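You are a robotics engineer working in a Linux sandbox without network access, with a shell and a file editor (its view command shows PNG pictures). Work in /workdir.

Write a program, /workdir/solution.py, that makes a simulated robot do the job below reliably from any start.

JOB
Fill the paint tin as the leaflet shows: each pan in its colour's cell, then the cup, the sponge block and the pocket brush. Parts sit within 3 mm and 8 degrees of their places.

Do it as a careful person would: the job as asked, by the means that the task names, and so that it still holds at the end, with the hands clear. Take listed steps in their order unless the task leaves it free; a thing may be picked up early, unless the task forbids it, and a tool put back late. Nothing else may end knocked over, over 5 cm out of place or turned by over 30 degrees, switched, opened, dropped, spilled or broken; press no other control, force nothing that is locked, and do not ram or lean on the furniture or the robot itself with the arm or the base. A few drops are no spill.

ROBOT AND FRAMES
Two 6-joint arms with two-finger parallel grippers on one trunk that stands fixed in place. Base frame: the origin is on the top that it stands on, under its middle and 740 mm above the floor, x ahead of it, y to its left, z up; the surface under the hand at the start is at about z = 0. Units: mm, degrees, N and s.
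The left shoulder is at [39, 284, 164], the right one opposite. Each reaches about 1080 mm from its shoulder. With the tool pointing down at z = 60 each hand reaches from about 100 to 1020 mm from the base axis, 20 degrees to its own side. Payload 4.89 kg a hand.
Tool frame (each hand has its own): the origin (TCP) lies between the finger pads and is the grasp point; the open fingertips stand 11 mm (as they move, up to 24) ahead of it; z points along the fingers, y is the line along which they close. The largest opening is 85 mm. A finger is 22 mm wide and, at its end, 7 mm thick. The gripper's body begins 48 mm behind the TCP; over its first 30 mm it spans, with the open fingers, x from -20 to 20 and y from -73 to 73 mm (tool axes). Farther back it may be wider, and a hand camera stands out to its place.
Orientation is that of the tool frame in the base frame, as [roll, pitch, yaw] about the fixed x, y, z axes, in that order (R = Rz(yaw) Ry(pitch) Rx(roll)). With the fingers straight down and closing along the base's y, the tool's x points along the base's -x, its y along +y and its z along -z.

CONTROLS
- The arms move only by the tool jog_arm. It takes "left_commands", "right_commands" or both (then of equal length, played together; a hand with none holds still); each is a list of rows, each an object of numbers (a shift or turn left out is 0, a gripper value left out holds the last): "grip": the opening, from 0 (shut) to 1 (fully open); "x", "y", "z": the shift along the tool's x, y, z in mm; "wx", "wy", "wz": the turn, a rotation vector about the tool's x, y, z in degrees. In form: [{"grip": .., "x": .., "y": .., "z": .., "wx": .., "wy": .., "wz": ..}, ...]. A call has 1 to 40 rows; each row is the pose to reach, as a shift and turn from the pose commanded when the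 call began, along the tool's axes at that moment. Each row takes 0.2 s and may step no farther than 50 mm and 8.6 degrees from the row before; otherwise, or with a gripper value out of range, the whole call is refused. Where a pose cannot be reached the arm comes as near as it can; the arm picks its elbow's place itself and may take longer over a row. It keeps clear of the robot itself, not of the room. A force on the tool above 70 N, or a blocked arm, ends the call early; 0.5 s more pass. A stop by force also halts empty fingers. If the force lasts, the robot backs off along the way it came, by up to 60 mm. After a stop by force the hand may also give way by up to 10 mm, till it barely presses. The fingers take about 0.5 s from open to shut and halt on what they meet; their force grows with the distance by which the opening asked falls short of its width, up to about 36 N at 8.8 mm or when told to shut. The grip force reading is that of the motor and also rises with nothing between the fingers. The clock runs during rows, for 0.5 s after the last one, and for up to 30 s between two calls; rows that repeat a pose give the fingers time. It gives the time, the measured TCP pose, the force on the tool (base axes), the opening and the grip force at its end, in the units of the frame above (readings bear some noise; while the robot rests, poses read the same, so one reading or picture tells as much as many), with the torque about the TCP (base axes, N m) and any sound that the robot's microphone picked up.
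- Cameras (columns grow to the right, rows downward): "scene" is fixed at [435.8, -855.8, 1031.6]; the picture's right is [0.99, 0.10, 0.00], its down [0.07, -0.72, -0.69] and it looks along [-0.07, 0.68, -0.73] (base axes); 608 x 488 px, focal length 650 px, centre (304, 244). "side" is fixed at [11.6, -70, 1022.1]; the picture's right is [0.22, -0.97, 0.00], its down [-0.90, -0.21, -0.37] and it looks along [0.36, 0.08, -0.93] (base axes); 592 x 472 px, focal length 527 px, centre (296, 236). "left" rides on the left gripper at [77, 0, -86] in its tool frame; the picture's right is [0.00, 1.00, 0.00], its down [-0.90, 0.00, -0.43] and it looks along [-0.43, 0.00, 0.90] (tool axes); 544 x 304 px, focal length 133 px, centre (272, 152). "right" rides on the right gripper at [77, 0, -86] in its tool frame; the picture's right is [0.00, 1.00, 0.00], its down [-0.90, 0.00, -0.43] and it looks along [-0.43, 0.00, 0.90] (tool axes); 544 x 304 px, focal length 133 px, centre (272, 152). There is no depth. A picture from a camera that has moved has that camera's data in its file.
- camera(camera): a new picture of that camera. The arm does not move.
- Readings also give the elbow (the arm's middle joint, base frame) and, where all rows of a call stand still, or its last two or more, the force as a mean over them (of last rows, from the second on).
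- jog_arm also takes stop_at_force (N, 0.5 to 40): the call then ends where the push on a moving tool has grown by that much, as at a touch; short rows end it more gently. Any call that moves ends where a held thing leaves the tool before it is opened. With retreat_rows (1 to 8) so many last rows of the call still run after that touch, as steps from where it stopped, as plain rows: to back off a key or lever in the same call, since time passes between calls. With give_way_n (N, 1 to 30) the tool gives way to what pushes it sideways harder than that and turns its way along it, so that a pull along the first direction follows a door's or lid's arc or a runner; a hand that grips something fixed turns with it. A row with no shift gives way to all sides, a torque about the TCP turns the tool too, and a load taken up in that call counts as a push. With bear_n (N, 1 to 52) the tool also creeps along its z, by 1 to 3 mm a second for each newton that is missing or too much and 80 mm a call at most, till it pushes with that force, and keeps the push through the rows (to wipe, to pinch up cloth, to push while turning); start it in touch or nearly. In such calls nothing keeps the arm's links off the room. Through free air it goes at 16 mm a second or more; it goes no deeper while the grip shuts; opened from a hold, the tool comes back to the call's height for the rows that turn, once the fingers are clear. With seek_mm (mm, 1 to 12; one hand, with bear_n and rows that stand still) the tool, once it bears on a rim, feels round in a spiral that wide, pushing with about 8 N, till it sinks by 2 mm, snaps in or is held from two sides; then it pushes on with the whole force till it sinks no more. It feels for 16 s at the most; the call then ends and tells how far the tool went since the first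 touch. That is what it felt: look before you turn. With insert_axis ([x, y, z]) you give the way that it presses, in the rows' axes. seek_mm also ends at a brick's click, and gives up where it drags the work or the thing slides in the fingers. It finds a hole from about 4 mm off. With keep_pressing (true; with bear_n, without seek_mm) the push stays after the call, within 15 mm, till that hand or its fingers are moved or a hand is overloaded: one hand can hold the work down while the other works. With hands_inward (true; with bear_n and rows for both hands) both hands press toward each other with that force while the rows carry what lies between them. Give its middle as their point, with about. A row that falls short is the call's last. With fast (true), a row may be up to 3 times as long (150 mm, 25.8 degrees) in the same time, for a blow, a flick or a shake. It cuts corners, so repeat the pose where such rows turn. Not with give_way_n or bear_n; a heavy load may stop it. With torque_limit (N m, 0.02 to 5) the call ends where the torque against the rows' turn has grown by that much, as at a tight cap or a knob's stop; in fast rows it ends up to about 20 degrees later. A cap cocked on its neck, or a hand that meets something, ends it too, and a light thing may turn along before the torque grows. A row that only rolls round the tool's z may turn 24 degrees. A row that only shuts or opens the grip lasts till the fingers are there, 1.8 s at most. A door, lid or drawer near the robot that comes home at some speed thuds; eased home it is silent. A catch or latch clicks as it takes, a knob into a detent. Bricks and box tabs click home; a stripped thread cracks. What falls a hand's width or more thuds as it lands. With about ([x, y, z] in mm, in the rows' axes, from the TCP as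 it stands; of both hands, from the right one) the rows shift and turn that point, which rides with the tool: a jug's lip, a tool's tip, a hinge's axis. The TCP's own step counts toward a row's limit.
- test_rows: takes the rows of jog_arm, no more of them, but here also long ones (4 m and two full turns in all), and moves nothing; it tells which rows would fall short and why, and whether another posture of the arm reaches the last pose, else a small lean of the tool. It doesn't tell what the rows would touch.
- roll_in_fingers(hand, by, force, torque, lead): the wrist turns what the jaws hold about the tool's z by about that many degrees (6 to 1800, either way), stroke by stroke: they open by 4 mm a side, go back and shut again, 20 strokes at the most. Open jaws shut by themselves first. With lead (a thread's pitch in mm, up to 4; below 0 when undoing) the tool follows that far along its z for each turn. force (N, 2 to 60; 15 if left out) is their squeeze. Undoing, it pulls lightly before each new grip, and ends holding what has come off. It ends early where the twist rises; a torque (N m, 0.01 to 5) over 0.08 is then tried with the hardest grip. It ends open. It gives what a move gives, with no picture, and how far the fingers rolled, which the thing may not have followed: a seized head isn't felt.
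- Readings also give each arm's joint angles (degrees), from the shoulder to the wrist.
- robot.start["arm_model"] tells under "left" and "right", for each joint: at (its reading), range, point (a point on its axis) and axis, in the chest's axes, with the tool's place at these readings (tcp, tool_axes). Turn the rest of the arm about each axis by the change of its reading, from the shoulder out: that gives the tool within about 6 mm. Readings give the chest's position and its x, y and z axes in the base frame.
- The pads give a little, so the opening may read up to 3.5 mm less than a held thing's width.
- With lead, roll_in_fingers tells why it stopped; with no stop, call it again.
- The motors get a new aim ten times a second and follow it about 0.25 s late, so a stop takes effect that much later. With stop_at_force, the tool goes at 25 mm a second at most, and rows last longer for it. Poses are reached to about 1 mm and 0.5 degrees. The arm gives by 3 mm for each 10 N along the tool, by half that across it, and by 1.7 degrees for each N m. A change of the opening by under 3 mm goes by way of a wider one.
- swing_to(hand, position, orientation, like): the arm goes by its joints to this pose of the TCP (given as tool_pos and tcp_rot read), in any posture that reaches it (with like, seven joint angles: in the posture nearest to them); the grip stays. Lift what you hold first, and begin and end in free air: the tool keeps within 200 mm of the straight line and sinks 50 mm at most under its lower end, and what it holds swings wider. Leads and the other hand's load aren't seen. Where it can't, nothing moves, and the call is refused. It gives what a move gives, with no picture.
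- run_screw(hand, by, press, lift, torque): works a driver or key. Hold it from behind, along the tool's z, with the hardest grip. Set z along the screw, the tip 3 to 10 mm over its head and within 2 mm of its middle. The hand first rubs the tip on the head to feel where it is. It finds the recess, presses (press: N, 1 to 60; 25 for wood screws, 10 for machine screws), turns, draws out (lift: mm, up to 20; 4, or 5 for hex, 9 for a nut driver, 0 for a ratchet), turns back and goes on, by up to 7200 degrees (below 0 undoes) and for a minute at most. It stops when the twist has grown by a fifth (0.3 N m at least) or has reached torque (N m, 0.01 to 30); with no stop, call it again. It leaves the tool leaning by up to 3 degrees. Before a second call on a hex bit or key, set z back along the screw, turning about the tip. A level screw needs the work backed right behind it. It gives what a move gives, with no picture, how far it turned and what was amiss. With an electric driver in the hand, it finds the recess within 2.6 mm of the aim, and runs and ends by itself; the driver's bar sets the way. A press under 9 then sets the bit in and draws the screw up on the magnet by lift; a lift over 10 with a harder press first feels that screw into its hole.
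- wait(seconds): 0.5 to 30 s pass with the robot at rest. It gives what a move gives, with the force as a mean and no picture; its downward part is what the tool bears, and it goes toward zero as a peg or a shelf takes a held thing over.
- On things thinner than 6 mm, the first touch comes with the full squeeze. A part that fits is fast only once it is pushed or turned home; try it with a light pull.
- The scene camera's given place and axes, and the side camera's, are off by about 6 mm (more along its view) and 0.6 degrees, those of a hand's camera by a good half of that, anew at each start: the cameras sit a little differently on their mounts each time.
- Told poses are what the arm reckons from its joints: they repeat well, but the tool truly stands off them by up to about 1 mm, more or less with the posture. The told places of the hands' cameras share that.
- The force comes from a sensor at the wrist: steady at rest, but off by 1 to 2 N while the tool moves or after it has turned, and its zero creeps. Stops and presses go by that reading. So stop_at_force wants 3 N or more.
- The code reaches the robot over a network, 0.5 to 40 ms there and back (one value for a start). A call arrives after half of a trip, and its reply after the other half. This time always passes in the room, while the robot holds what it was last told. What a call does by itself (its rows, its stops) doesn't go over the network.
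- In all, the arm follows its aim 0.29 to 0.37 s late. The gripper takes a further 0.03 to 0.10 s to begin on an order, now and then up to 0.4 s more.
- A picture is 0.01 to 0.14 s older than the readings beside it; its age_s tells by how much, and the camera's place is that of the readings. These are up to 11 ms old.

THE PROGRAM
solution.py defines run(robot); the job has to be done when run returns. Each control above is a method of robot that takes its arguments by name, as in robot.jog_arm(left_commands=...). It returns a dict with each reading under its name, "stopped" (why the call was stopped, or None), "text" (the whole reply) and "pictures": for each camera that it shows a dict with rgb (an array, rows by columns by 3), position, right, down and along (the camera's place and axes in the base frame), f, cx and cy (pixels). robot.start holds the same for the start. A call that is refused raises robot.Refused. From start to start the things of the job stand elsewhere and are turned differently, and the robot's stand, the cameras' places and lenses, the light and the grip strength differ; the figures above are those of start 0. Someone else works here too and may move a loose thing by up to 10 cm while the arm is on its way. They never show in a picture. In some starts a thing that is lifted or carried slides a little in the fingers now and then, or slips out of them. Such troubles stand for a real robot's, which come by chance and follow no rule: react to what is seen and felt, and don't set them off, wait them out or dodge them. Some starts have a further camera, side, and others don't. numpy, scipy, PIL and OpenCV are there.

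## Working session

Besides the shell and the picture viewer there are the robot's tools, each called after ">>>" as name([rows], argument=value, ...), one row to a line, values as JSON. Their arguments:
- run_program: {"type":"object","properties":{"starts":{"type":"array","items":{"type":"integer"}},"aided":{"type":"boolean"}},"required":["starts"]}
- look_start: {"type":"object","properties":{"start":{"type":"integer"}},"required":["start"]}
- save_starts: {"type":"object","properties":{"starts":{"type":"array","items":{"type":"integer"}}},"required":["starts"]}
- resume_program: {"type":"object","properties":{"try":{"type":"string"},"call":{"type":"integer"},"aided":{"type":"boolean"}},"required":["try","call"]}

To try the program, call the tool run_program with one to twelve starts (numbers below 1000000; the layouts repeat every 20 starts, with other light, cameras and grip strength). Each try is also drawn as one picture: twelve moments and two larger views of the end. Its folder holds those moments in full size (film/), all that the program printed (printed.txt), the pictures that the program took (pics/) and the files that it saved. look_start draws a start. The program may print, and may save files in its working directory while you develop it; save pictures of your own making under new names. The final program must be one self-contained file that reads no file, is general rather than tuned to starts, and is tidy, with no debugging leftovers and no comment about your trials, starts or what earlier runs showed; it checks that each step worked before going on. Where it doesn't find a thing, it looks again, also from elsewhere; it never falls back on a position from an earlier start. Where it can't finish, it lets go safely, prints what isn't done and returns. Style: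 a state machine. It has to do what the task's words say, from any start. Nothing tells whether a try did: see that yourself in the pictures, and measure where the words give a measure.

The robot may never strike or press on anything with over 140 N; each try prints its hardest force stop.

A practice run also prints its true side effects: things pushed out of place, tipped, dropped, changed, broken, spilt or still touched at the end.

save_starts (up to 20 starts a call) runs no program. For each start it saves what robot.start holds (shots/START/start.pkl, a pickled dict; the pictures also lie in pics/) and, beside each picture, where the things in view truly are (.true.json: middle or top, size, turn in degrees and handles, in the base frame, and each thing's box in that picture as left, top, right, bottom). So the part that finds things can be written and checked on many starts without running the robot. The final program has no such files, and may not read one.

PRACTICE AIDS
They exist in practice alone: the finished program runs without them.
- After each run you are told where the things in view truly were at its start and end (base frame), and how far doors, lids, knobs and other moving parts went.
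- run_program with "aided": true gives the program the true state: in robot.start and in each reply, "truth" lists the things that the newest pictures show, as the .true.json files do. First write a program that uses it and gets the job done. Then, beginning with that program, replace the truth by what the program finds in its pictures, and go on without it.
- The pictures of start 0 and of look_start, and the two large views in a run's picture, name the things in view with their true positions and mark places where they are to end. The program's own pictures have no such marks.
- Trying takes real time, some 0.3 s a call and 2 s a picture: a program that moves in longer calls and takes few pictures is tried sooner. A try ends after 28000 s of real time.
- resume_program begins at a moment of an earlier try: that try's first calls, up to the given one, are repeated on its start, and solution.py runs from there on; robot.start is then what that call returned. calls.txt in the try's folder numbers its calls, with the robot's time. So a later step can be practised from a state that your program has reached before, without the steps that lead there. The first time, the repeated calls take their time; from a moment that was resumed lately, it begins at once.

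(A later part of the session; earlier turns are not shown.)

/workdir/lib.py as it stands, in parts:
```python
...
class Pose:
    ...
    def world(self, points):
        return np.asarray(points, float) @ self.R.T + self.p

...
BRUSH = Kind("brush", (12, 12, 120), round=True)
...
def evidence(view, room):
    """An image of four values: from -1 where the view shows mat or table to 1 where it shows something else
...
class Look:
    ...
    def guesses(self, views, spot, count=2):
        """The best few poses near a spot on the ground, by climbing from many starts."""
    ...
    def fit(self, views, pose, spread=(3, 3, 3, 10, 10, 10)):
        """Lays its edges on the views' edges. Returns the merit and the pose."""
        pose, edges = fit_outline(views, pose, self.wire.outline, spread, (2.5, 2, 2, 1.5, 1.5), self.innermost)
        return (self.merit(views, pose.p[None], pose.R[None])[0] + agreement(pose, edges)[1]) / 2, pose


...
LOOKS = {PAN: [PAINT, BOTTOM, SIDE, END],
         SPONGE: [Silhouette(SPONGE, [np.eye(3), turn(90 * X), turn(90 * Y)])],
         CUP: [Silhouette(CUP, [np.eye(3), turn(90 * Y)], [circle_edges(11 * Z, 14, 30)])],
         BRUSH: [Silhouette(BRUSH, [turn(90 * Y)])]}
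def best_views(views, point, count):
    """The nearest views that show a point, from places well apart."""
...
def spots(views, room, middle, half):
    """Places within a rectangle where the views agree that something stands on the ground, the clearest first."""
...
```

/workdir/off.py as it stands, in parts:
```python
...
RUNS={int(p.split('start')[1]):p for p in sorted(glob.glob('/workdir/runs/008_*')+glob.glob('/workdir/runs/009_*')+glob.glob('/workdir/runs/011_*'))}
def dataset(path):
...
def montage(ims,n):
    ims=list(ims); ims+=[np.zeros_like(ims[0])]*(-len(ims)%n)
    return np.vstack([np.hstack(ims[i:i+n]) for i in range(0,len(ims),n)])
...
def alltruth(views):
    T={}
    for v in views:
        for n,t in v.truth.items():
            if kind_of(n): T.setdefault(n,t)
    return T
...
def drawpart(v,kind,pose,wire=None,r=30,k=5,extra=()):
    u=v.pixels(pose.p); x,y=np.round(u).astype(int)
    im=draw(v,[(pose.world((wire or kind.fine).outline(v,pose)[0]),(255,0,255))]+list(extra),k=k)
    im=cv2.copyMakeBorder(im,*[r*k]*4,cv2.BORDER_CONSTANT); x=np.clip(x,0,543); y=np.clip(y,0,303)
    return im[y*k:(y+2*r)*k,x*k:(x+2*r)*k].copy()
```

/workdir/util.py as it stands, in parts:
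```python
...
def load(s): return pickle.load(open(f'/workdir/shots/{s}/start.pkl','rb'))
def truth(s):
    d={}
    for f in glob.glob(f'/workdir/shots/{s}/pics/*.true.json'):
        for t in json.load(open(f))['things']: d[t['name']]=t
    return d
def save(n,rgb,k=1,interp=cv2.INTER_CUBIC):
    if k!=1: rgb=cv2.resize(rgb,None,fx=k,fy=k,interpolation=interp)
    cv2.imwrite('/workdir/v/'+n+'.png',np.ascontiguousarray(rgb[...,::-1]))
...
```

```bash
cd /workdir && cat src/50_shapes.py src/60_room.py src/65_find.py
```

```text
# ---------------------------------------------------------------------------------------------------------------------
# The parts' shapes. A part's z is up when it stands upright; the brush's z points to its red end.
# ---------------------------------------------------------------------------------------------------------------------

class Wire:
    """Points along a shape's edges. Each entry is an outline, the normals of the two faces that meet there, and
    whether the edge is a true one or only shows in the silhouette of a round side."""

    def __init__(self, entries):
        self.points, self.directions = joined([outline for outline, *_ in entries])
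        self.normals = np.vstack([np.stack(np.broadcast_arrays(a, b, outline[0])[:2], 1)
                                  for outline, a, b, _ in entries])
        self.sharp = np.concatenate([np.full(len(outline[0]), sharp) for outline, *_, sharp in entries])

    def outline(self, view, pose):
        """The edges that a view shows, but for the inner one of a face that it sees edge on."""
        facing = (self.normals * unit(pose.local(view.camera.p) - self.points)[:, None]).sum(2)
        least, most = facing.min(1), facing.max(1)
        shown = ((least < 0) & (most > 0)) | (self.sharp & (least > 0.15))
        return self.points[shown], self.directions[shown]


def box_edges(half, step, sharp=True):
    entries = []
    for (along, a, b), (i, j) in itertools.product(((X, Y, Z), (Y, Z, X), (Z, X, Y)), grid((-1, 1), (-1, 1))):
        ends = [(end * along + i * a + j * b) * half for end in (-1, 1)]
        entries.append((line_edge(*ends, step), i * a, j * b, sharp))
    return entries


def cylinder_edges(radius, half_length, step):
    entries = []
    for end in (-1, 1):
        ring = circle_edges(end * half_length * Z, radius, int(2 * np.pi * radius / step) + 1)
        entries.append((ring, end * Z, unit(ring[0] * (1, 1, 0)), True))
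    for around in np.arange(0, 360, 15):
        before, spoke, after = turn(np.outer(around + np.array([-7.5, 0, 7.5]), Z)) @ X
        entries.append((line_edge(radius * spoke - half_length * Z, radius * spoke + half_length * Z, step),
                        before, after, False))
    return entries


class Kind:
    """A box, or a cylinder about its z."""

    def __init__(self, name, size, round=False):
        self.name, self.half, self.round = name, np.array(size) / 2, round
        if round:
            self.skin = np.vstack([circle_edges(z, self.half[0], 16)[0]
                                   for z in along_line(-self.half * Z, self.half * Z, 11)])
        else:
            points = grid(*[np.linspace(-1, 1, 4)] * 3)
            self.skin = points[np.abs(points).max(1) == 1] * self.half

    def edges(self, step):
        return cylinder_edges(*self.half[1:], step) if self.round else box_edges(self.half, step)

    def extent(self, directions):
        """How far it reaches from its middle in these directions, given in its own frame."""
        reach = np.abs(directions) * self.half
        return np.linalg.norm(reach[..., :2], axis=-1) + reach[..., 2] if self.round else reach.sum(-1)


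PAN = Kind("pan", (19, 30, 15))
SPONGE = Kind("sponge block", (34, 26, 18))
CUP = Kind("cup", (34, 34, 22), round=True)
BRUSH = Kind("brush", (12, 12, 120), round=True)


@dataclass(eq=False)
class Part:
    kind: Kind
    pose: Pose

    @property
    def solid(self):
        return Solid(self.pose, self.kind.half, self.kind.round)


# ---------------------------------------------------------------------------------------------------------------------
# What stands on the table, and the ways between it
# ---------------------------------------------------------------------------------------------------------------------

AMPLE = 8.0  # a clearance that needs no more care


def ball_gap(a, b):
    return (np.linalg.norm(a[:, None, :3] - b[None, :, :3], axis=2) - a[:, None, 3] - b[None, :, 3]).min()


def placed_balls(pose, local):
    return np.column_stack([pose.world(local[:, :3]), local[:, 3]])


class Room:
    """All that is known about the table."""

    def __init__(self):
        self.tin = self.leaflet = None
        self.rests = []  # the blocks on which the brush lay
        self.parts = []

    def ground(self, points):
        """The height of the table, the mat or the tin's floor under these points."""
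        x, y, _ = np.moveaxis(self.tin.local(points), -1, 0)
        on_mat, in_tin = ((xs[0] < x) & (x < xs[1]) & (ys[0] < y) & (y < ys[1])
                          for xs, ys in ((MAT_X, MAT_Y), (TIN_X, TIN_Y)))
        return np.where(in_tin, FLOOR, MAT_TOP * on_mat)

    def furniture(self):
        """The table, the robot's mast, the leaflet and the wall behind it."""
        solids = [block(Pose(), (-2000, 2000), (-2000, 2000), (-100, 0)),
                  block(Pose(), (-60, 60), (-60, 60), (0, 1100), round=True)]
        if self.leaflet:
            wall = self.leaflet.p[0] + 200
            solids += leaflet_solids(self.leaflet) + [block(Pose(), (wall, wall + 100), (-2000, 2000), (0, 2000))]
        return solids

    def fixtures(self):
        return [block(self.tin, MAT_X, MAT_Y, (-10, MAT_TOP))] + tin_solids(self.tin) + self.rests if self.tin else []

    def solids(self, without=None):
        return self.furniture() + self.fixtures() + [part.solid for part in self.parts if part is not without]


class Space:
    """The room that one arm has, with the other one at a given pose and, if so, one part left out."""

    def __init__(self, room, arm, without=None, other_at=None):
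        self.arm = arm
        self.all, self.furniture = Obstacles(room.solids(without)), Obstacles(room.furniture())
        other = arm.rig.other(arm)
        pose = other_at or other.pose
        posture = other.posture(pose)
        self.other = placed_balls(pose, np.vstack([hand_shape(FULL_OPENING)[1], balls((0, 0, 0), 55)]))
        if posture:
            self.other = np.vstack([self.other, posture.wrist, posture.links, posture.stand])

    def fingers(self, pose, opening):
        return self.all.distance(pose.world(hand_shape(opening)[0]), AMPLE).min()

    def body(self, pose, opening):
        """The clearance of the arm and the hand behind the fingers, less an allowance for their rough model."""
        posture = self.arm.posture(pose)
        if posture is None or abs(posture.twist) > TWIST_LIMIT:
            return -np.inf
        hand = placed_balls(pose, hand_shape(opening)[1])
        limbs = np.vstack([posture.wrist, posture.links[3:]])
        front = np.vstack([hand, posture.wrist, placed_balls(pose, balls((0, 0, 0), 45))])
        return min((self.all.distance(hand[:, :3], 60) - hand[:, 3]).min() - 2,
                   (self.furniture.distance(limbs[:, :3], 90) - limbs[:, 3]).min() - 15,
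                   ball_gap(front, posture.stand) - 32, ball_gap(front, posture.links[:7]) - 25,
                   ball_gap(hand, posture.links[10:]) - 2,
                   ball_gap(np.vstack([front, limbs]), self.other) - 10, AMPLE)

    def clearance(self, pose, opening, load=None):
        """Of the whole arm; load is a held part's skin in the tool frame."""
        gap = min(self.body(pose, opening), self.fingers(pose, opening))
        return gap if load is None else min(gap, self.all.distance(pose.world(load), AMPLE).min())

    def ways(self, goal, opening, load=None):
        """Clear ways from where the arm is to the goal, the low and short ones first."""
        start = self.arm.aim
        need = min(self.clearance(start, opening, load), self.clearance(goal, opening, load), AMPLE - 1) - 1

        def raised(pose, height):
            return pose.shifted(max(height - pose.p[2], 0) * Z)

        halfway = self.arm.between(start, goal, step=np.linalg.norm(goal.p - start.p) / 1.5 + 1, turn_step=360)[0]
        outward = unit((halfway.p - self.arm.base) * (1, 1, 0))
        detours = [None, -80 * X, 100 * outward, 100 * X, -160 * X, 220 * outward]
        low = min(start.p[2], goal.p[2])
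        for detour, lift in itertools.product(detours, (0, 15, 40, 80, 140, 220, 300)):
            middle = [] if detour is None else [raised(halfway.shifted(detour), low + lift)]
            for way in ([raised(start, low + lift), *middle, raised(goal, low + lift), goal], [*middle, goal]):
                way = [p for p, before in zip(way, [start] + way) if max(before.gap(p)) > 1e-6] or [goal]
                if all(self.clearance(pose, opening, load) >= need for pose in self.arm.way(way, step=14)):
                    yield way

    def travel(self, goal, opening=None, load=None, **options):
        """Takes the arm to the goal; the fingers go to the opening on the way."""
        widths = self.arm.opening if opening is None else max(opening, self.arm.opening)
        for way in itertools.islice(self.ways(goal, widths, load), 12):
            if self.arm.reaches(way):
                return self.arm.go(way, opening=opening, **options)
        raise Trouble(f"no clear way for the {self.arm.side} arm")

    def viewpoints(self, eye, target, opening):
        """Clear poses that put the camera at eye with the target well in its picture, the easiest first."""
        poses = []
        for lean, yaw in itertools.product((0, 20, -20, 40), np.arange(0, 360, 30)):
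            axes = turn(yaw * Z) @ self.arm.level @ turn(-lean * Y)
            ahead, aside, down = axes.T @ (target - eye) * (-1, 1, 1)
            if -15 < np.degrees(np.arctan2(ahead, down)) < 32 and abs(aside) < 1.1 * down:
                pose = Pose(eye - axes @ CAMERA_IN_TOOL, axes)
                posture = self.arm.posture(pose)
                if posture:
                    poses.append((abs(posture.twist - self.arm.twist) + 8 * abs(lean), pose))
        for _, pose in sorted(poses, key=lambda entry: entry[0]):
            if self.clearance(pose, opening) >= AMPLE - 1:
                yield pose


# ---------------------------------------------------------------------------------------------------------------------
# Finding the parts
# ---------------------------------------------------------------------------------------------------------------------

def tint(colours):
    """The colours without their brightness, so that shadows drop out: log(red / green) and log(green / blue)."""
    logs = np.log(colours + np.float32(8))
    return logs[..., :2] - logs[..., 1:]


def from_segment(points, a, b):
    share = np.clip((points - a) @ (b - a) / ((b - a) @ (b - a) + 1e-9), 0, 1)
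    return np.linalg.norm(points - a - share[..., None] * (b - a), axis=-1)


def evidence(view, room):
    """An image of four values: from -1 where the view shows mat or table to 1 where it shows something else
    (0 where the ground is neither), and the log of red, green and blue. It is NaN behind the hand."""
    colours = view.rgb / view.arm.balance
    tints = tint(cv2.GaussianBlur(colours, (0, 0), 0.5))
    mat = [block(room.tin, MAT_X, MAT_Y, (0, MAT_TOP)).corners()]
    others = [block(room.tin, TIN_X, TIN_Y, (MAT_TOP, RIM_TOP))] + tin_stops(room.tin) + room.rests
    others += leaflet_solids(room.leaflet)
    known = ~view.cover([solid.corners() for solid in others], grow=1) & (view.free > 0)
    reach = view.cover([block(room.tin, (-130, 300), (-470, 470), (0, 0)).corners()])
    near_mat = view.cover(mat, grow=3)
    on_mat = cv2.erode(view.cover([mat[0][1::2]]).astype(np.uint8), np.ones((7, 7), np.uint8)) > 0

    def typical(where, usual):
        return np.median(tints[where], 0) if where.sum() > 1500 else np.array(usual, np.float32)

    mat_tint, wood_tint = typical(on_mat & known, (0.04, 0.12)), typical(reach & ~near_mat & known, (0.22, 0.37))
    unlike = np.where(on_mat, from_segment(tints, 0.9 * mat_tint, 1.25 * mat_tint) / 0.065,
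                      np.where(near_mat, from_segment(tints, 0.9 * mat_tint, 1.5 * wood_tint) / 0.075,
                               from_segment(tints, 0.7 * wood_tint, 1.4 * wood_tint) / 0.09))
    image = np.dstack([np.clip(2 * unlike - 2, -1, 1) * known, np.log(colours + 20)]).astype(np.float32)
    image[view.free == 0] = np.nan
    return image


class Look:
    """A way in which a part shows in pictures. It has a frame of its own, whose pose in the part's is seat."""
    innermost = False

    def __init__(self, kind, seat, wire, rests):
        self.kind, self.seat, self.wire = kind, seat, wire
        leans = [np.zeros(3)] + [25 * axis for axis in (X, -X, Y, -Y) if kind is not BRUSH]
        yaws = np.arange(0, 360, 5) if kind is BRUSH else np.arange(0, 180, 15)
        self.starts = np.array([turn(yaw * Z) @ turn(lean) @ rest
                                for rest, lean, yaw in itertools.product(rests, leans, yaws)])

    def merit(self, views, places, axes):
        """For many poses at once: how well they explain the views, up to 1."""
        raise NotImplementedError

    def guesses(self, views, spot, count=2):
        """The best few poses near a spot on the ground, by climbing from many starts."""
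        shifts = grid((-4, 0, 4), (-4, 0, 4), (0,))
        axes = np.repeat(self.starts, len(shifts), 0)
        places = spot + np.tile(shifts, (len(self.starts), 1))
        up = axes[:, 2] @ self.seat.R.T
        places[:, 2] += self.kind.extent(up) + up @ self.seat.p
        merit = self.merit(views, places, axes).reshape(-1, len(shifts))
        starts = np.argsort(-merit.max(1))[:8]
        starts = len(shifts) * starts + merit[starts].argmax(1)
        places, axes = places[starts], axes[starts]
        random = np.random.default_rng(0)
        for size in (2.2, 1.6, 1.2, 0.9, 0.6):
            steps = random.normal(size=(40, 6)) * size * np.r_[1, 1, 1, [55 / self.kind.half.max()] * 3]
            steps[0] = 0
            places = (places[:, None] + steps[:, :3]).reshape(-1, 3)
            axes = (turn(steps[:, 3:]) @ axes[:, None]).reshape(-1, 3, 3)
            merit = self.merit(views, places, axes).reshape(-1, len(steps))
            best = merit.argmax(1) + len(steps) * np.arange(len(merit))
            places, axes = places[best], axes[best]
        return [Pose(places[i], axes[i]) for i in np.argsort(-merit.max(1))[:count]]

    def fit(self, views, pose, spread=(3, 3, 3, 10, 10, 10)):
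        """Lays its edges on the views' edges. Returns the merit and the pose."""
        pose, edges = fit_outline(views, pose, self.wire.outline, spread, (2.5, 2, 2, 1.5, 1.5), self.innermost)
        return (self.merit(views, pose.p[None], pose.R[None])[0] + agreement(pose, edges)[1]) / 2, pose


class Silhouette(Look):
    """A part that differs from the ground all over."""

    def __init__(self, kind, rests, markings=()):
        super().__init__(kind, Pose(), Wire(kind.edges(2.5) + [(outline, Z, Z, True) for outline in markings]), rests)
        self.rough = Wire(kind.edges(7.4))

    def merit(self, views, places, axes):
        points, normals = self.rough.points, self.rough.normals
        outward = 1.8 * unit(normals.sum(1))
        merit = np.zeros(len(places))
        for view in views:
            eyes = np.einsum("nij,ni->nj", axes, view.camera.p - places)
            facing = np.einsum("mkj,nj->nmk", normals, eyes) > (normals * points[:, None]).sum(2)
            pose, point = np.nonzero(facing[..., 0] != facing[..., 1])
            inside, outside = (sample(view.evidence, view.pixels(
                places[pose] + np.einsum("nij,nj->ni", axes[pose], points[point] + side * outward[point])))
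                for side in (-1, 1))
            contrast = np.minimum(np.abs(inside - outside)[:, 1:].max(1) / 0.35, 1)
            gain = np.nan_to_num(0.35 * (inside[:, 0] - outside[:, 0]) + 0.3 * contrast)
            merit += np.bincount(pose, gain, len(places)) / np.bincount(pose, minlength=len(places))
        return merit / len(views)


class Face(Look):
    """The face of a pan that looks up, as a patch of one colour. The pan's sides mirror the ground and tell little."""
    innermost = True

    def __init__(self, name, half, seat):
        super().__init__(PAN, seat, Wire(box_edges(np.array(half), 2.0, sharp=False)), [np.eye(3)])
        self.name, self.half = name, np.array(half)
        self.border, along = rectangle_edges(np.zeros(3), half[:2], 4.8)
        self.outward = np.cross(along, Z)

    def merit(self, views, places, axes):
        core = grid((-0.4, 0.4), (-0.5, 0.5), (0,)) * self.half
        probes = np.vstack([core] + [self.border + out * self.outward for out in (-1.6, 0.8, 2.0)])
        points = places[:, None] + probes @ axes.transpose(0, 2, 1)
        merit = np.zeros(len(places))
        for view in views:
            seen = sample(view.evidence, view.pixels(points))[..., 1:]
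            change = np.abs(seen[:, 4:] - seen[:, :4].mean(1, keepdims=True)).max(2).reshape(len(places), 3, -1)
            inside, outside = change[:, 0], change[:, 1:].max(1)
            merit += np.nan_to_num((outside - inside) / (outside + inside + 0.08)).mean(1)
        return 1.3 * merit / len(views) - 0.15 * (1 - axes[:, 2, 2])


PAINT = Face("paint", (8.3, 13.8, 0.5), Pose(7 * Z))
BOTTOM = Face("bottom", (9.5, 15, 0.05), Pose(-7.5 * Z, turn(180 * Y)))
SIDE = Face("side", (7, 15, 0.05), Pose((9.5, 0, -0.5), turn(90 * Y)))
END = Face("end", (9.5, 7, 0.05), Pose((0, 15, -0.5), turn(-90 * X)))
LOOKS = {PAN: [PAINT, BOTTOM, SIDE, END],
         SPONGE: [Silhouette(SPONGE, [np.eye(3), turn(90 * X), turn(90 * Y)])],
         CUP: [Silhouette(CUP, [np.eye(3), turn(90 * Y)], [circle_edges(11 * Z, 14, 30)])],
         BRUSH: [Silhouette(BRUSH, [turn(90 * Y)])]}


def best_views(views, point, count):
    """The nearest views that show a point, from places well apart."""
    around = point + grid((-12, 12), (-12, 12), (0,))
    chosen = []
    for view in sorted(views, key=lambda view: np.linalg.norm(view.camera.p - point)):
        sight = view.camera.p - point
        if angle(sight, Z) < 58 and view.shows(around).all() and all(angle(sight, v.camera.p - point) > 10
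                                                                      for v in chosen):
            chosen.append(view)
    return chosen[:count]


def spots(views, room, middle, half):
    """Places within a rectangle where the views agree that something stands on the ground, the clearest first."""
    xs, ys = (np.arange(-h - 30, h + 30, 2.0) for h in half)
    points = middle * (1, 1, 0) + np.stack([*np.meshgrid(xs, ys, indexing="ij"), np.zeros((len(xs), len(ys)))], -1)
    points[..., 2] = room.ground(points)
    total, weight = np.zeros((2, *points.shape[:2]))
    for view in views:
        seen = np.nan_to_num(sample(view.evidence, view.pixels(points + 13 * Z))[..., 0])
        steep = unit(view.camera.p - points)[..., 2]
        total += seen * steep ** 4 * (steep > 0.5)
        weight += np.abs(seen) * steep ** 4 * (steep > 0.5)
    filled = (total / (weight + 0.15)).astype(np.float32)
    filled = np.maximum(filled, 0)
    blob = cv2.GaussianBlur(filled, (0, 0), 3) - cv2.GaussianBlur(filled, (0, 0), 11)
    peaks = (blob == cv2.dilate(blob, np.ones((11, 11), np.uint8))) & (blob > 0.15)
    peaks[:15] = peaks[-15:] = peaks[:, :15] = peaks[:, -15:] = False
    return points[peaks][np.argsort(-blob[peaks])], blob[peaks][np.argsort(-blob[peaks])], filled
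```

```bash
cd /workdir && cat off.py util.py t10.py dev/log.py dev/collect.py build.py; ls runs; cat t6.py
```

```text
"""offline helpers"""
import pickle, numpy as np, cv2, importlib, sys, time
import lib
from lib import *
from util import save, load, truth
class FakeRobot:
    class Refused(Exception): pass
    def __init__(s,start): s.start=start
def rig_of(s): return Rig(FakeRobot(load(s%20)))
def mkview(rig,e):
    rig.readings=e['read']; return View(getattr(rig,e['cam']),e['pic'])
def draw(view,things,k=3,crop=None):
    im=cv2.resize(view.rgb.clip(0,255).astype(np.uint8),None,fx=k,fy=k,interpolation=cv2.INTER_CUBIC)
    for pts,col in things:
        for u in view.pixels(pts): 
            if np.abs(u).max()<2000: cv2.circle(im,tuple(np.round(((u+.5)*k-.5)*16).astype(int).tolist()),14,col,-1,cv2.LINE_AA,4)
    return im
import glob, os
RUNS={int(p.split('start')[1]):p for p in sorted(glob.glob('/workdir/runs/008_*')+glob.glob('/workdir/runs/009_*')+glob.glob('/workdir/runs/011_*'))}
def dataset(path):
    if isinstance(path,int): path=RUNS[path]
    s=int(path.split('start')[1]); D=pickle.load(open(path+'/log.pkl','rb')); rig=rig_of(s); room=Room()
    room.tin=Pose(*D['tin']); room.leaflet=Pose(*D['leaflet'])
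    for e in D['log']:
        a=getattr(rig,e['cam']); a.mount=Pose(*e['mount']); a.offset=e['offset']; a.balance=e['balance']
    if path in RUNS.values():
        C=pickle.load(open('/workdir/cal.pkl','rb')); room.tin=Pose(*C[s])
        for a in rig.arms: c=C[s,a.side]; a.mount=Pose(c[0],c[1]); a.offset=c[2]; a.balance=c[3]; a.palette=c[4]
    views=[]
    for i,e in enumerate(D['log']):
        v=mkview(rig,e); v.tag=e['tag']; v.truth={t['name']:t for t in e['truth'] or []}; v.index=i; v.read=e['read']; views.append(v)
    return rig,room,views
def montage(ims,n):
    ims=list(ims); ims+=[np.zeros_like(ims[0])]*(-len(ims)%n)
    return np.vstack([np.hstack(ims[i:i+n]) for i in range(0,len(ims),n)])
np.set_printoptions(suppress=True,linewidth=200)
def kind_of(n): return PAN if 'pan' in n else CUP if 'cup' in n else SPONGE if 'sponge' in n else BRUSH if 'brush' in n else None
def alltruth(views):
    T={}
    for v in views:
        for n,t in v.truth.items():
            if kind_of(n): T.setdefault(n,t)
    return T
def pose_err(kind,pose,t):
    """position error, tilt, yaw error (flat parts only)"""
    d=pose.p-t['centre']; up=np.abs(pose.R[2]); 
    tilt=np.degrees(np.arccos(up[2])); tt=min(t['tilt'],180-t['tilt'])
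    yaw=np.degrees(np.arctan2(pose.R[1,0],pose.R[0,0]))
    dy=(yaw-t['yaw']+90)%180-90 if tt<45 and not kind.round else 0
    return d,tilt-tt,dy
def drawpart(v,kind,pose,wire=None,r=30,k=5,extra=()):
    u=v.pixels(pose.p); x,y=np.round(u).astype(int)
    im=draw(v,[(pose.world((wire or kind.fine).outline(v,pose)[0]),(255,0,255))]+list(extra),k=k)
    im=cv2.copyMakeBorder(im,*[r*k]*4,cv2.BORDER_CONSTANT); x=np.clip(x,0,543); y=np.clip(y,0,303)
    return im[y*k:(y+2*r)*k,x*k:(x+2*r)*k].copy()
import pickle, json, glob, numpy as np, cv2
def load(s): return pickle.load(open(f'/workdir/shots/{s}/start.pkl','rb'))
def truth(s):
    d={}
    for f in glob.glob(f'/workdir/shots/{s}/pics/*.true.json'):
        for t in json.load(open(f))['things']: d[t['name']]=t
    return d
def save(n,rgb,k=1,interp=cv2.INTER_CUBIC):
    if k!=1: rgb=cv2.resize(rgb,None,fx=k,fy=k,interpolation=interp)
    cv2.imwrite('/workdir/v/'+n+'.png',np.ascontiguousarray(rgb[...,::-1]))
def proj(p,P):
    d=np.asarray(P,float)-p['position']
    z=d@p['along']
    return np.stack([p['cx']+p['f']*(d@p['right'])/z, p['cy']+p['f']*(d@p['down'])/z],-1)
def ortho(p,x0,x1,y0,y1,z,res=1.0):
    xs=np.arange(x1,x0,-res); ys=np.arange(y1,y0,-res)
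    X,Y=np.meshgrid(xs,ys,indexing='ij')
    uv=proj(p,np.stack([X,Y,np.full_like(X,z)],-1)).astype(np.float32)-0.5
    return cv2.remap(p['rgb'],uv[...,0],uv[...,1],cv2.INTER_CUBIC)
from off import *
ims=[];E=[];bad=[]
def expect(n,t):
    if 'pan' not in n: return LOOKS[kind_of(n)][0]
    return SIDE if 55<t['tilt']<125 else BOTTOM if t['tilt']>125 or 'white' in n else PAINT
for s in RUNS:
    rig,room,views=dataset(s); T=alltruth(views); sv=[v for v in views if v.tag=='survey']
    for v in sv: v.evidence=evidence(v,room)
    P,B,F=spots(sv,room,room.tin.world((95,0,0)),(230,520)); t0=time.time(); fal=[]
    for p,b in zip(P,B):
        vs=best_views(sv,p,4)
        n=min(T,key=lambda n:np.linalg.norm(p[:2]-T[n]['centre'][:2])); true=np.linalg.norm(p[:2]-T[n]['centre'][:2])<15
        if not vs or (true and 'brush' in n): continue
        res={}
        for look in LOOKS[PAN]+LOOKS[SPONGE]+LOOKS[CUP]:
            res[look]=max((look.fit(vs,g) for g in look.guesses(vs,p)),key=lambda r:r[0])
        look=max(res,key=lambda k:res[k][0])
        if not true: fal.append((round(float(b),2),round(float(res[look][0]),2))); continue
        k=expect(n,T[n]); m,pose=res[k]; d,dt,dy=pose_err(k.kind,pose@k.seat.inverse(),T[n]); 
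        if len(vs)>1: E.append((*d,dt,dy,m,b,m-max(res[o][0] for o in res if o is not k)))
        if look is not k or np.abs(d).max()>2.5 or abs(dt)>8 or abs(dy)>5 or m<0.65:
            print(s,n[:8],len(vs),[round(float(r[0]),2) for r in res.values()],d.round(1),round(dt),round(dy),T[n]['tilt']); ims+=[drawpart(v,k.kind,pose,k.wire,r=20) for v in (vs*4)[:4]]
    print(s,'false',fal,round(time.time()-t0,1))
E=np.array(E); print(len(E),np.percentile(E,(0,5,50,95,100),axis=0).round(2))
save('a',montage(ims[:48],8))
import pickle, time, traceback
LOG = []
TAG = [""]
def _look(self):
    reply = self.rig.robot.camera(camera=self.side)
    pic = dict(reply["pictures"][self.side])
    LOG.append(dict(tag=TAG[0], cam=self.side, pic=pic, read={k: v for k, v in self.rig.readings.items() if k not in ("pictures", "truth", "arm_model")},
                    truth=reply.get("truth"), mount=(self.mount.p, self.mount.R), offset=self.offset.copy(), balance=self.balance.copy()))
    view = View(self, pic)
    view.index = len(LOG) - 1
    return view
Arm.look = _look
def dump(**extra):
    pickle.dump(dict(log=LOG, **extra), open("log.pkl", "wb"))
def look_from(room, arm, eye, target, opening=85):
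    space = Space(room, arm)
    for pose in itertools.islice(space.viewpoints(np.array(eye, float), np.array(target, float), opening), 3):
        try:
            space.travel(pose, opening, settle=1)
            return arm.look()
        except Trouble as t:
            print("   trouble", t, pose.p.round(), turn_of(pose.R @ DOWN).round())
    print("   no view", TAG[0], arm.side, np.round(eye))
def run(robot):
    rig, room = Rig(robot), Room()
    t0 = time.process_time()
    try:
        for arm in rig.arms:
            arm.go([arm.aim.shifted((400 - arm.aim.p[2]) * Z), arm.park], opening=85)
        arm = rig.right
        TAG[0] = "lookout"
        arm.go([Pose((450, -40, 330), DOWN)], settle=1)
        view = arm.look()
        room.tin = find_tin(view)
        room.leaflet = find_leaflet(view, room.tin)
        print("tin", room.tin.p.round(1), turn_of(room.tin.R).round(1), "leaflet", room.leaflet.p.round(1), turn_of(room.leaflet.R).round(1))
        truth = {t["name"]: t for t in (LOG[-1]["truth"] or [])}
        truth.update({t["name"]: t for t in robot.start["truth"]})
        for arm in (rig.right, rig.left):
            TAG[0] = "cal"
            charts = []
            poses = []
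            for place, yaws in (((118, 26, 62), (0,)), ((85, -10, 62), (90, 70, 110)), ((70, 26, 62), (180, 160, -160)), ((85, 0, 62), (-90, -70, -110))):
                poses.append(next(p for p in [room.tin @ Pose(place, turn(a * Z) @ DOWN) for a in yaws] if abs(arm.posture(p).twist) < 160))
            for pose in sorted(poses, key=lambda p: arm.posture(p).twist):
                Space(room, arm).travel(pose, 85, settle=2)
                found = find_chart(arm.look(), room.tin)
                if found: charts.append(found[1])
                else: print("no chart", arm.side)
            room.tin = calibrate(arm, charts, room.tin, arm is rig.left)
            arm.aim = arm.pose
            palette = read_chart(arm, [c.view for c in charts], room.tin)
            print(arm.side, room.tin.p.round(2), turn_of(room.tin.R).round(2), arm.mount.p.round(2), turn_of(arm.mount.R).round(2), arm.offset.round(2))
            TAG[0] = "survey"
            views = []
            for x, y in ((70, 30), (175, 190), (65, 190), (-45, 190), (-45, 370), (65, 370), (175, 370)):
                eye = room.tin.world((x, arm.sign * y, 215))
                views.append(look_from(room, arm, eye, eye * (1, 1, 0) + 25 * X))
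            room.leaflet = refit_leaflet([v for v in views if v], room.leaflet)
            mine = [t for t in truth.values() if t["name"] != "leaflet" and (t["centre"][1] - room.tin.p[1]) * arm.sign > 0]
            mine = sorted(mine, key=lambda t: -(t["tilt"] > 5) - ("pan" not in t["name"]) * 0.6 - any(c in t["name"] for c in ("white", "grey")) * 0.7)[:4]
            for t in mine:
                TAG[0] = "close:" + t["name"]
                c = np.array(t["centre"])
                for a in (180, 50, -70):
                    look_from(room, arm, c * (1, 1, 0) + turn(a * Z) @ (70 * X) + 160 * Z, c, 50)
            Space(room, arm).travel(arm.park, 85)
        print("leaflet", room.leaflet.world((96, 0, 0)).round(1), turn_of(room.leaflet.R).round(1), truth["leaflet"]["centre"], truth["leaflet"]["yaw"])
    except Exception:
        print(traceback.format_exc())
    print("cpu", time.process_time() - t0, "time", rig.readings["time_s"])
    dump(tin=(room.tin.p, room.tin.R), leaflet=(room.leaflet.p, room.leaflet.R))

_reaches = Arm.reaches
def reaches(self, goals):
    ok = _reaches(self, goals)
    if not ok:
        poses = self.way(goals)
        poses = poses[::-int(np.ceil(len(poses) / 40))][::-1]
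        try: txt = self.rig.robot.test_rows(**{f"{self.side}_commands": self._rows(poses)})["text"]
        except Exception as e: txt = str(e)
        print("   unreachable", self.side, goals[-1].p.round(), turn_of(goals[-1].R @ DOWN).round(), len(poses), txt[:200])
    return ok
Arm.reaches = reaches
import sys,glob
def build(extra=(),upto='99'):
    return ''.join(open(f).read() for f in sorted(glob.glob('/workdir/src/[0-9]*.py')) if f.split('/')[-1][:2]<=upto)+''.join('\n\n'+open(f).read() for f in extra)
if __name__=='__main__':
    open('/workdir/solution.py','w').write(build(sys.argv[1:]).rstrip('\n')+'\n')
    open('/workdir/lib.py','w').write(build())
002_start1
003_start1
004_start1
005_start1
006_start1
007_start0
008_start0
009_start1
009_start10
009_start12
009_start13
009_start14
009_start4
009_start5
009_start7
009_start8
010_start0
from off import *
out={}
for s in RUNS:
    rig,room,views=dataset(s)
    for a in rig.arms: a.mount=Pose(); a.offset=np.zeros(3)
    tin=find_tin(views[0])
    for a in (rig.right,rig.left):
        cal=[v for v in views if v.arm is a and v.tag=='cal']; sur=[v for v in views if v.arm is a and v.tag=='survey']
        S=[sight_tin(v,find_chart(v,tin)) for v in cal]
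        tin=calibrate(a,[e for _,e in S],tin,a is rig.left); t1=tin; m1=turn_of(a.mount.R)
        S=[sight_tin(v,tin) for v in cal+sur]
        tin=calibrate(a,[x[1] for x in S if x],tin,a is rig.left)
        pal=read_chart(a,cal,tin)
        dev=np.array([sight_tin(v,tin)[0].p-tin.p for v in cal])
        print(s,a.side,t1.p.round(2)[:2],turn_of(t1.R)[2].round(2),'|',tin.p.round(2)[:2],turn_of(tin.R)[2].round(2),sum(x is not None for x in S),a.mount.p.round(2),turn_of(a.mount.R).round(2),a.offset.round(2)[:2],np.abs(dev).max(0).round(2),a.balance.round(2))
        out[s,a.side]=(a.mount.p,a.mount.R,a.offset,a.balance,pal)
    out[s]=(tin.p,tin.R)
pickle.dump(out,open('cal.pkl','wb'))
```

View /workdir/start0/pics/000_scene.png

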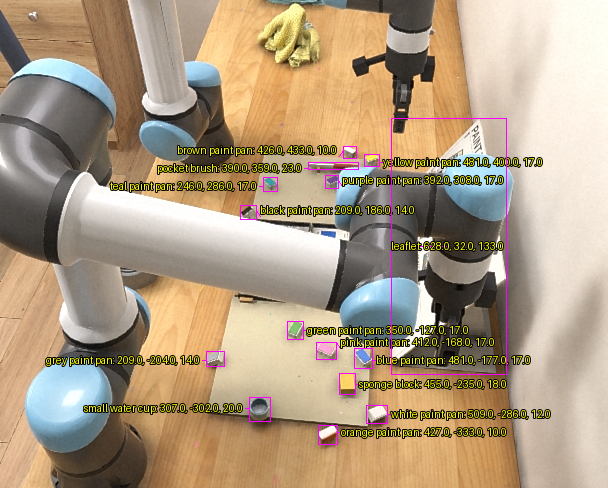

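View /workdir/start0/pics/000_side.png

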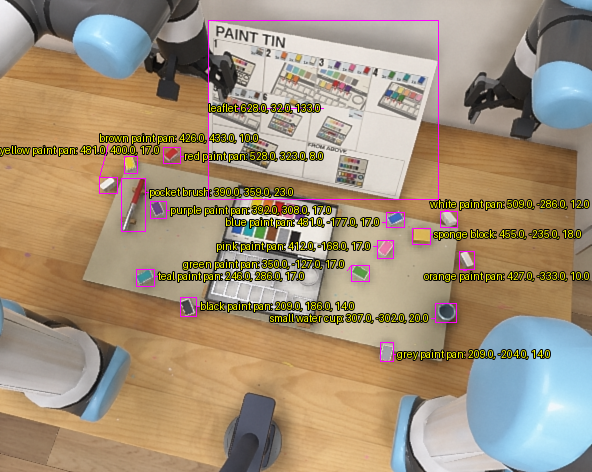

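```bash
cd /workdir && python3 - <<'E'
from util import *
import numpy as np
t=truth(0)
for n,v in list(t.items())[:3]: print(v)
for s in range(20):
    t=truth(s)
    b=t.get('pocket brush')
    odd=[(n.split()[0],[round(x) for x in v['centre']],round(v['tilt'])) for n,v in t.items() if v.get('tilt',0)>3 and n!='leaflet' and 'brush' not in n]
    print(s,len(t),'side' in load(s)['pictures'],odd)
E
ls runs/008_start0 | head -20; cat runs/008_start0/printed.txt | head -40
```

```text
{'name': 'white paint pan', 'centre': [509.0, -286.0, 12.0], 'size': [19.0, 30.0, 15.0], 'yaw': 124.0, 'tilt': 19, 'foot_top_z': [-1.0, 25.0], 'box': [74, 111, 95, 125]}
{'name': 'yellow paint pan', 'centre': [481.0, 400.0, 17.0], 'size': [19.0, 30.0, 15.0], 'yaw': 124.0, 'tilt': 0, 'foot_top_z': [9.0, 24.0], 'box': [338, 98, 351, 113]}
{'name': 'orange paint pan', 'centre': [427.0, -333.0, 10.0], 'size': [19.0, 30.0, 15.0], 'yaw': -53.0, 'tilt': 90, 'foot_top_z': [0.0, 19.0], 'box': [31, 76, 59, 91]}
0 16 True [('white', [509, -286, 12], 19), ('orange', [427, -333, 10], 90), ('brown', [426, 433, 10], 90), ('grey', [209, -204, 14], 34), ('black', [209, 186, 14], 28)]
1 16 True [('orange', [193, -161, 10], 90)]
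2 16 True [('red', [355, 466, 14], 30)]
3 16 True [('yellow', [210, 277, 15], 31), ('teal', [372, 427, 12], 20)]
4 16 True [('blue', [275, -268, 14], 25)]
5 16 True [('white', [284, -330, 10], 90), ('blue', [210, -200, 15], 32)]
6 16 True []
7 16 True [('purple', [464, -110, 10], 90), ('green', [339, -472, 13], 21)]
8 16 True [('pink', [292, -338, 8], 180), ('blue', [402, -330, 10], 90), ('sponge', [506, -238, 14], 22)]
9 16 True [('small', [429, -322, 16], 21)]
10 16 True [('orange', [209, -99, 15], 30), ('red', [406, 430, 10], 90), ('teal', [503, 336, 14], 27), ('sponge', [468, -327, 13], 21)]
11 16 True []
12 16 True [('grey', [156, -207, 13], 27), ('sponge', [401, -372, 14], 20)]
13 16 True [('grey', [518, -311, 10], 90), ('small', [506, -233, 16], 24)]
14 16 True [('white', [466, -132, 10], 90), ('grey', [297, -269, 13], 24)]
15 16 True [('yellow', [385, 417, 14], 27), ('green', [474, -315, 15], 30)]
16 16 True []
17 16 True [('small', [473, -372, 16], 22)]
18 16 True []
19 16 True []
calls.txt
film
film.png
log.pkl
pics
printed.txt
solution.py
tin [295.5  53.5   0. ] [0. 0. 0.] leaflet [533.2  32.9  -0. ] [-0.   0.   0.4]
right [290.59  51.33   0.  ] [ 0.    0.   -0.08] [-2.21  1.19 -4.23] [ 0.21 -0.12 -0.16] [0. 0. 0.]
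left [290.59  51.33   0.  ] [ 0.    0.   -0.08] [-0.53 -1.   -2.68] [-0.4   0.13  0.28] [-0.42  1.76  0.  ]
leaflet [627.5  33.7  -0. ] [0.  0.  0.5] [628.0, 32.0, 133.0] -90.0
cpu 3.682354837 time 124.8
```

```bash
cd /workdir && ls v pics | head -80; cat > t12.py <<'E'
from off import *
rig,room,views=dataset(0)
print([(v.index,v.tag[:12],v.arm.side[0]) for v in views])
save('a',montage([views[i].rgb.astype(np.uint8) for i in (0,1,5,6,12,13)],2),k=1.5)
E
python3 build.py; python3 t12.py
```

```text
pics:

v:
a.png
b.png
m0.png
m1.png
[(0, 'lookout', 'r'), (1, 'cal', 'r'), (2, 'cal', 'r'), (3, 'cal', 'r'), (4, 'cal', 'r'), (5, 'survey', 'r'), (6, 'survey', 'r'), (7, 'survey', 'r'), (8, 'survey', 'r'), (9, 'survey', 'r'), (10, 'survey', 'r'), (11, 'survey', 'r'), (12, 'close:white ', 'r'), (13, 'close:white ', 'r'), (14, 'close:white ', 'r'), (15, 'close:grey p', 'r'), (16, 'close:grey p', 'r'), (17, 'close:grey p', 'r'), (18, 'close:orange', 'r'), (19, 'close:orange', 'r'), (20, 'close:orange', 'r'), (21, 'close:small ', 'r'), (22, 'close:small ', 'r'), (23, 'close:small ', 'r'), (24, 'cal', 'l'), (25, 'cal', 'l'), (26, 'cal', 'l'), (27, 'cal', 'l'), (28, 'survey', 'l'), (29, 'survey', 'l'), (30, 'survey', 'l'), (31, 'survey', 'l'), (32, 'survey', 'l'), (33, 'survey', 'l'), (34, 'survey', 'l'), (35, 'close:pocket', 'l'), (36, 'close:pocket', 'l'), (37, 'close:pocket', 'l'), (38, 'close:brown ', 'l'), (39, 'close:brown ', 'l'), (40, 'close:brown ', 'l'), (41, 'close:black ', 'l'), (42, 'close:black ', 'l'), (43, 'close:black ', 'l'), (44, 'close:yellow', 'l'), (45, 'close:yellow', 'l'), (46, 'close:yellow', 'l')]
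```

View /workdir/v/a.png

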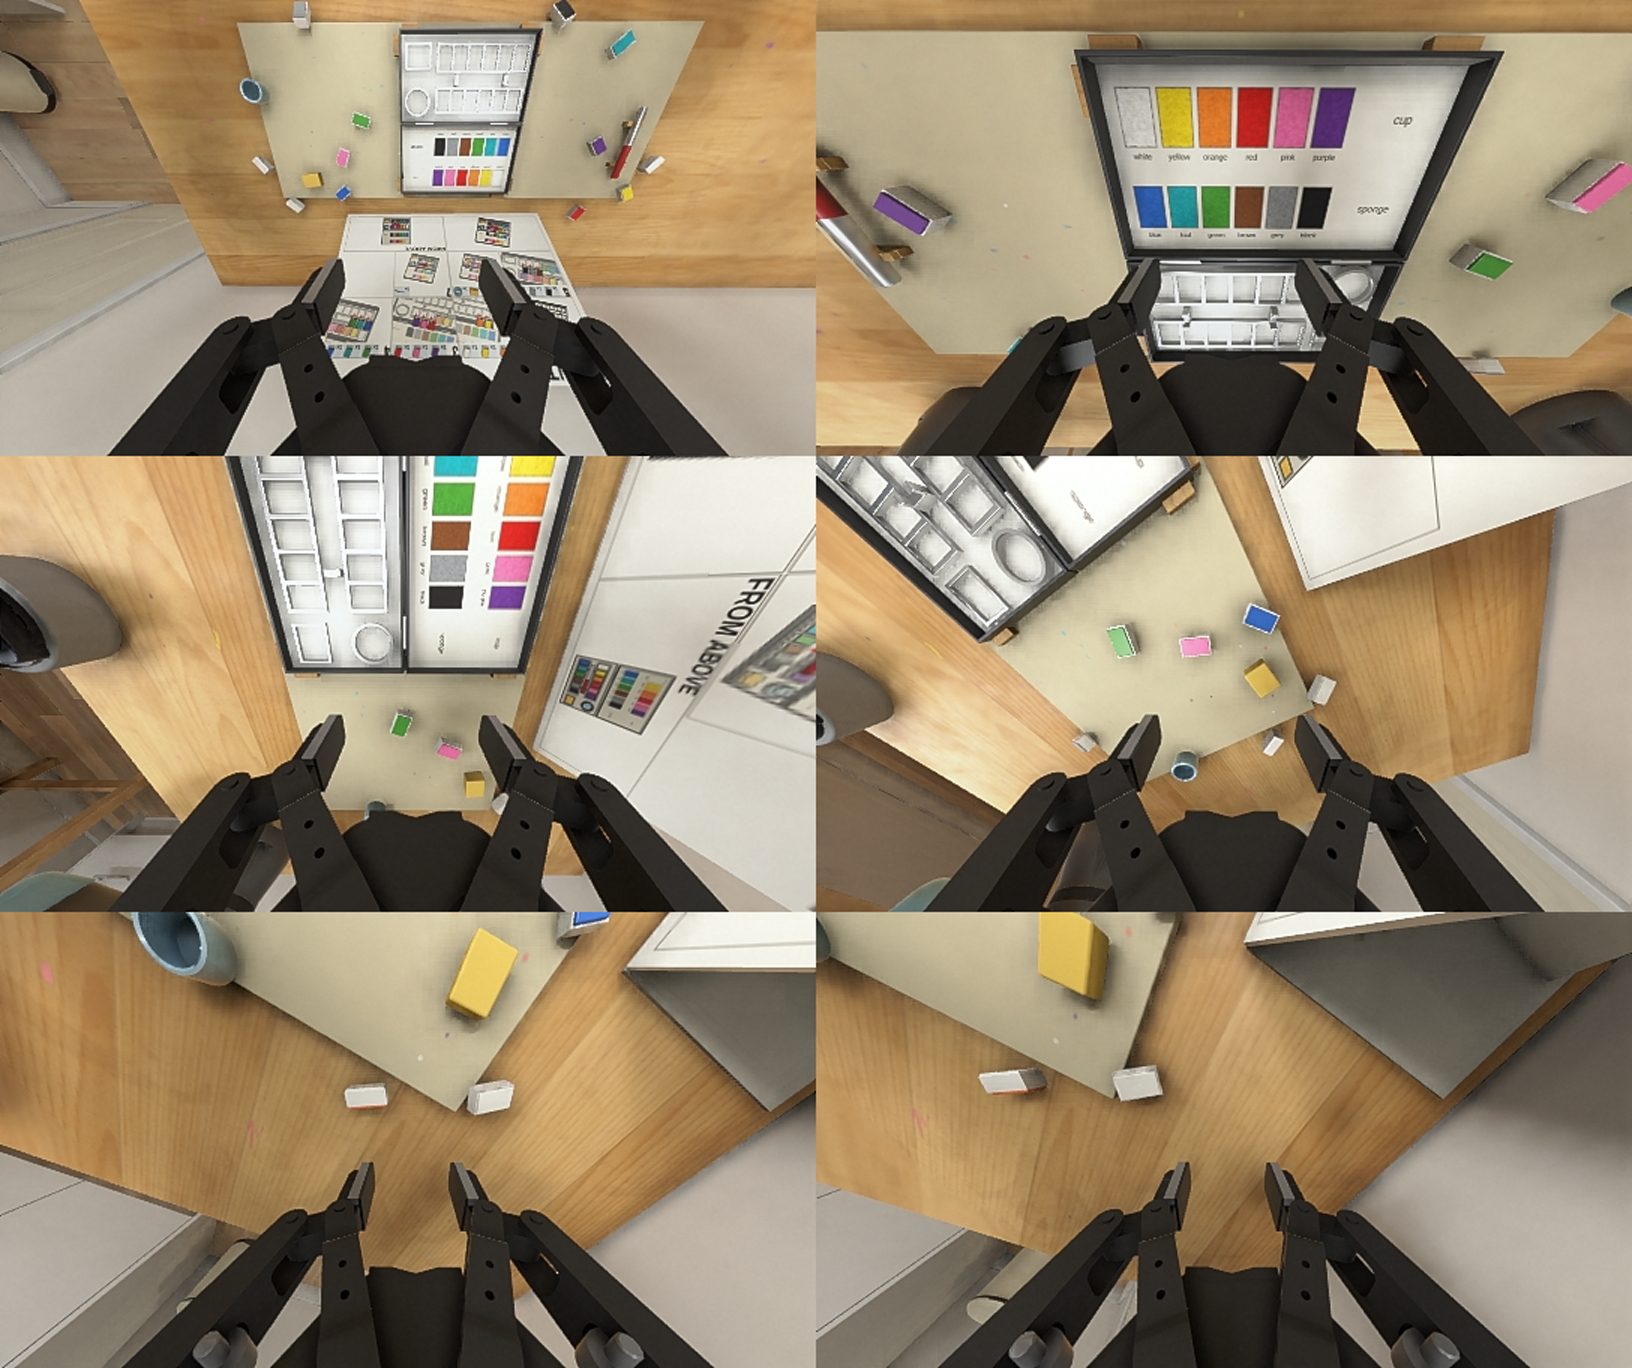

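```bash
cd /workdir && cat > t12.py <<'E'
from off import *
ims=[]
for s in RUNS:
    rig,room,views=dataset(s); T=alltruth(views); sv=[v for v in views if v.tag=='survey']; cv=[v for v in views if 'pocket' in v.tag]
    for v in sv+cv: v.evidence=evidence(v,room)
    P,B,F=spots(sv,room,room.tin.world((95,0,0)),(230,520))
    t=T['pocket brush']; c=np.array(t['centre']); near=[(p-c).round()[:2].tolist() for p in P if np.linalg.norm(p-c)<65]
    look=LOOKS[BRUSH][0]; out=[]
    for vs in (best_views(sv,c,4),cv):
        if not vs: continue
        m,pose=max((look.fit(vs,g) for g in look.guesses(vs,c*(1,1,0)+(0,0,17))),key=lambda r:r[0])
        out+=[round(float(m),2),(pose.p-c).round(1),pose.R[:,2].round(2)]
        if s in (0,1,4,5): ims+=[drawpart(v,BRUSH,pose,look.wire,r=64,k=3) for v in (vs*2)[:2]]
    print(s,near,*out)
print(t)
save('a',montage(ims,4))
E
python3 t12.py
```

```text
0 [[2.0, -52.0], [36.0, 2.0], [-34.0, 2.0]] 0.6 [-0.6  1.7 -1.7] [-1.    0.03 -0.03] 0.65 [-0.   1.2 -1.9] [ 1. -0. -0.]
1 [[36.0, 1.0], [-34.0, 1.0]] 0.62 [-0.   0.6 -2.9] [ 1.   -0.03  0.04] 0.67 [ 2.1 -0.2 -1.5] [ 1.    0.   -0.01]
10 [[36.0, -1.0], [-34.0, 1.0]] 0.52 [-0.7 -0.4 -2. ] [ 1.   -0.03  0.04] 0.6 [ 1.5 -0.7 -1.6] [-1.    0.    0.01]
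12 [[-34.0, 46.0], [36.0, 2.0], [-34.0, 2.0]] 0.59 [-0.5  2.  -1.9] [ 1.   -0.03  0.04] 0.66 [ 0.8  1.4 -1.3] [ 1.    0.   -0.01]
13 [[37.0, 0.0], [-35.0, 0.0]] 0.54 [-1.2 -0.4 -1.2] [-1.    0.02 -0.03] 0.6 [-0.5 -0.6 -1.1] [ 1.   -0.   -0.02]
14 [[36.0, 2.0], [-36.0, 2.0]] 0.58 [ 0.   1.4 -2.1] [ 1.   -0.02  0.04] 0.63 [ 1.4  0.9 -1.3] [ 1.    0.   -0.02]
4 [[36.0, 2.0], [-34.0, 2.0]] 0.71 [ 0.1  0.6 -1.9] [ 1.  0. -0.] 0.64 [ 0.2  0.7 -2. ] [-1.    0.    0.01]
5 [[37.0, -1.0], [-35.0, 1.0]] 0.7 [-0.5 -1.  -0.4] [ 1. -0. -0.] 0.64 [-0.8 -0.8 -1.7] [ 1.   -0.   -0.01]
7 [[23.0, 49.0], [35.0, -1.0], [-35.0, 1.0]] 0.59 [-1.5 -0.7 -2.7] [-1.   -0.02 -0.02] 0.61 [ 0.2  0.  -1.9] [-1.   -0.    0.01]
8 [[37.0, -41.0], [35.0, 1.0], [9.0, 1.0], [-35.0, 1.0]] 0.7 [-0.   0.3 -1.6] [1. 0. 0.] 0.68 [ 0.   0.5 -1.7] [-1. -0.  0.]
{'name': 'pocket brush', 'centre': [390.0, 359.0, 23.0], 'size': [12.0, 12.0, 120.0], 'yaw': 90.0, 'tilt': 90, 'foot_top_z': [16.0, 30.0]}
```

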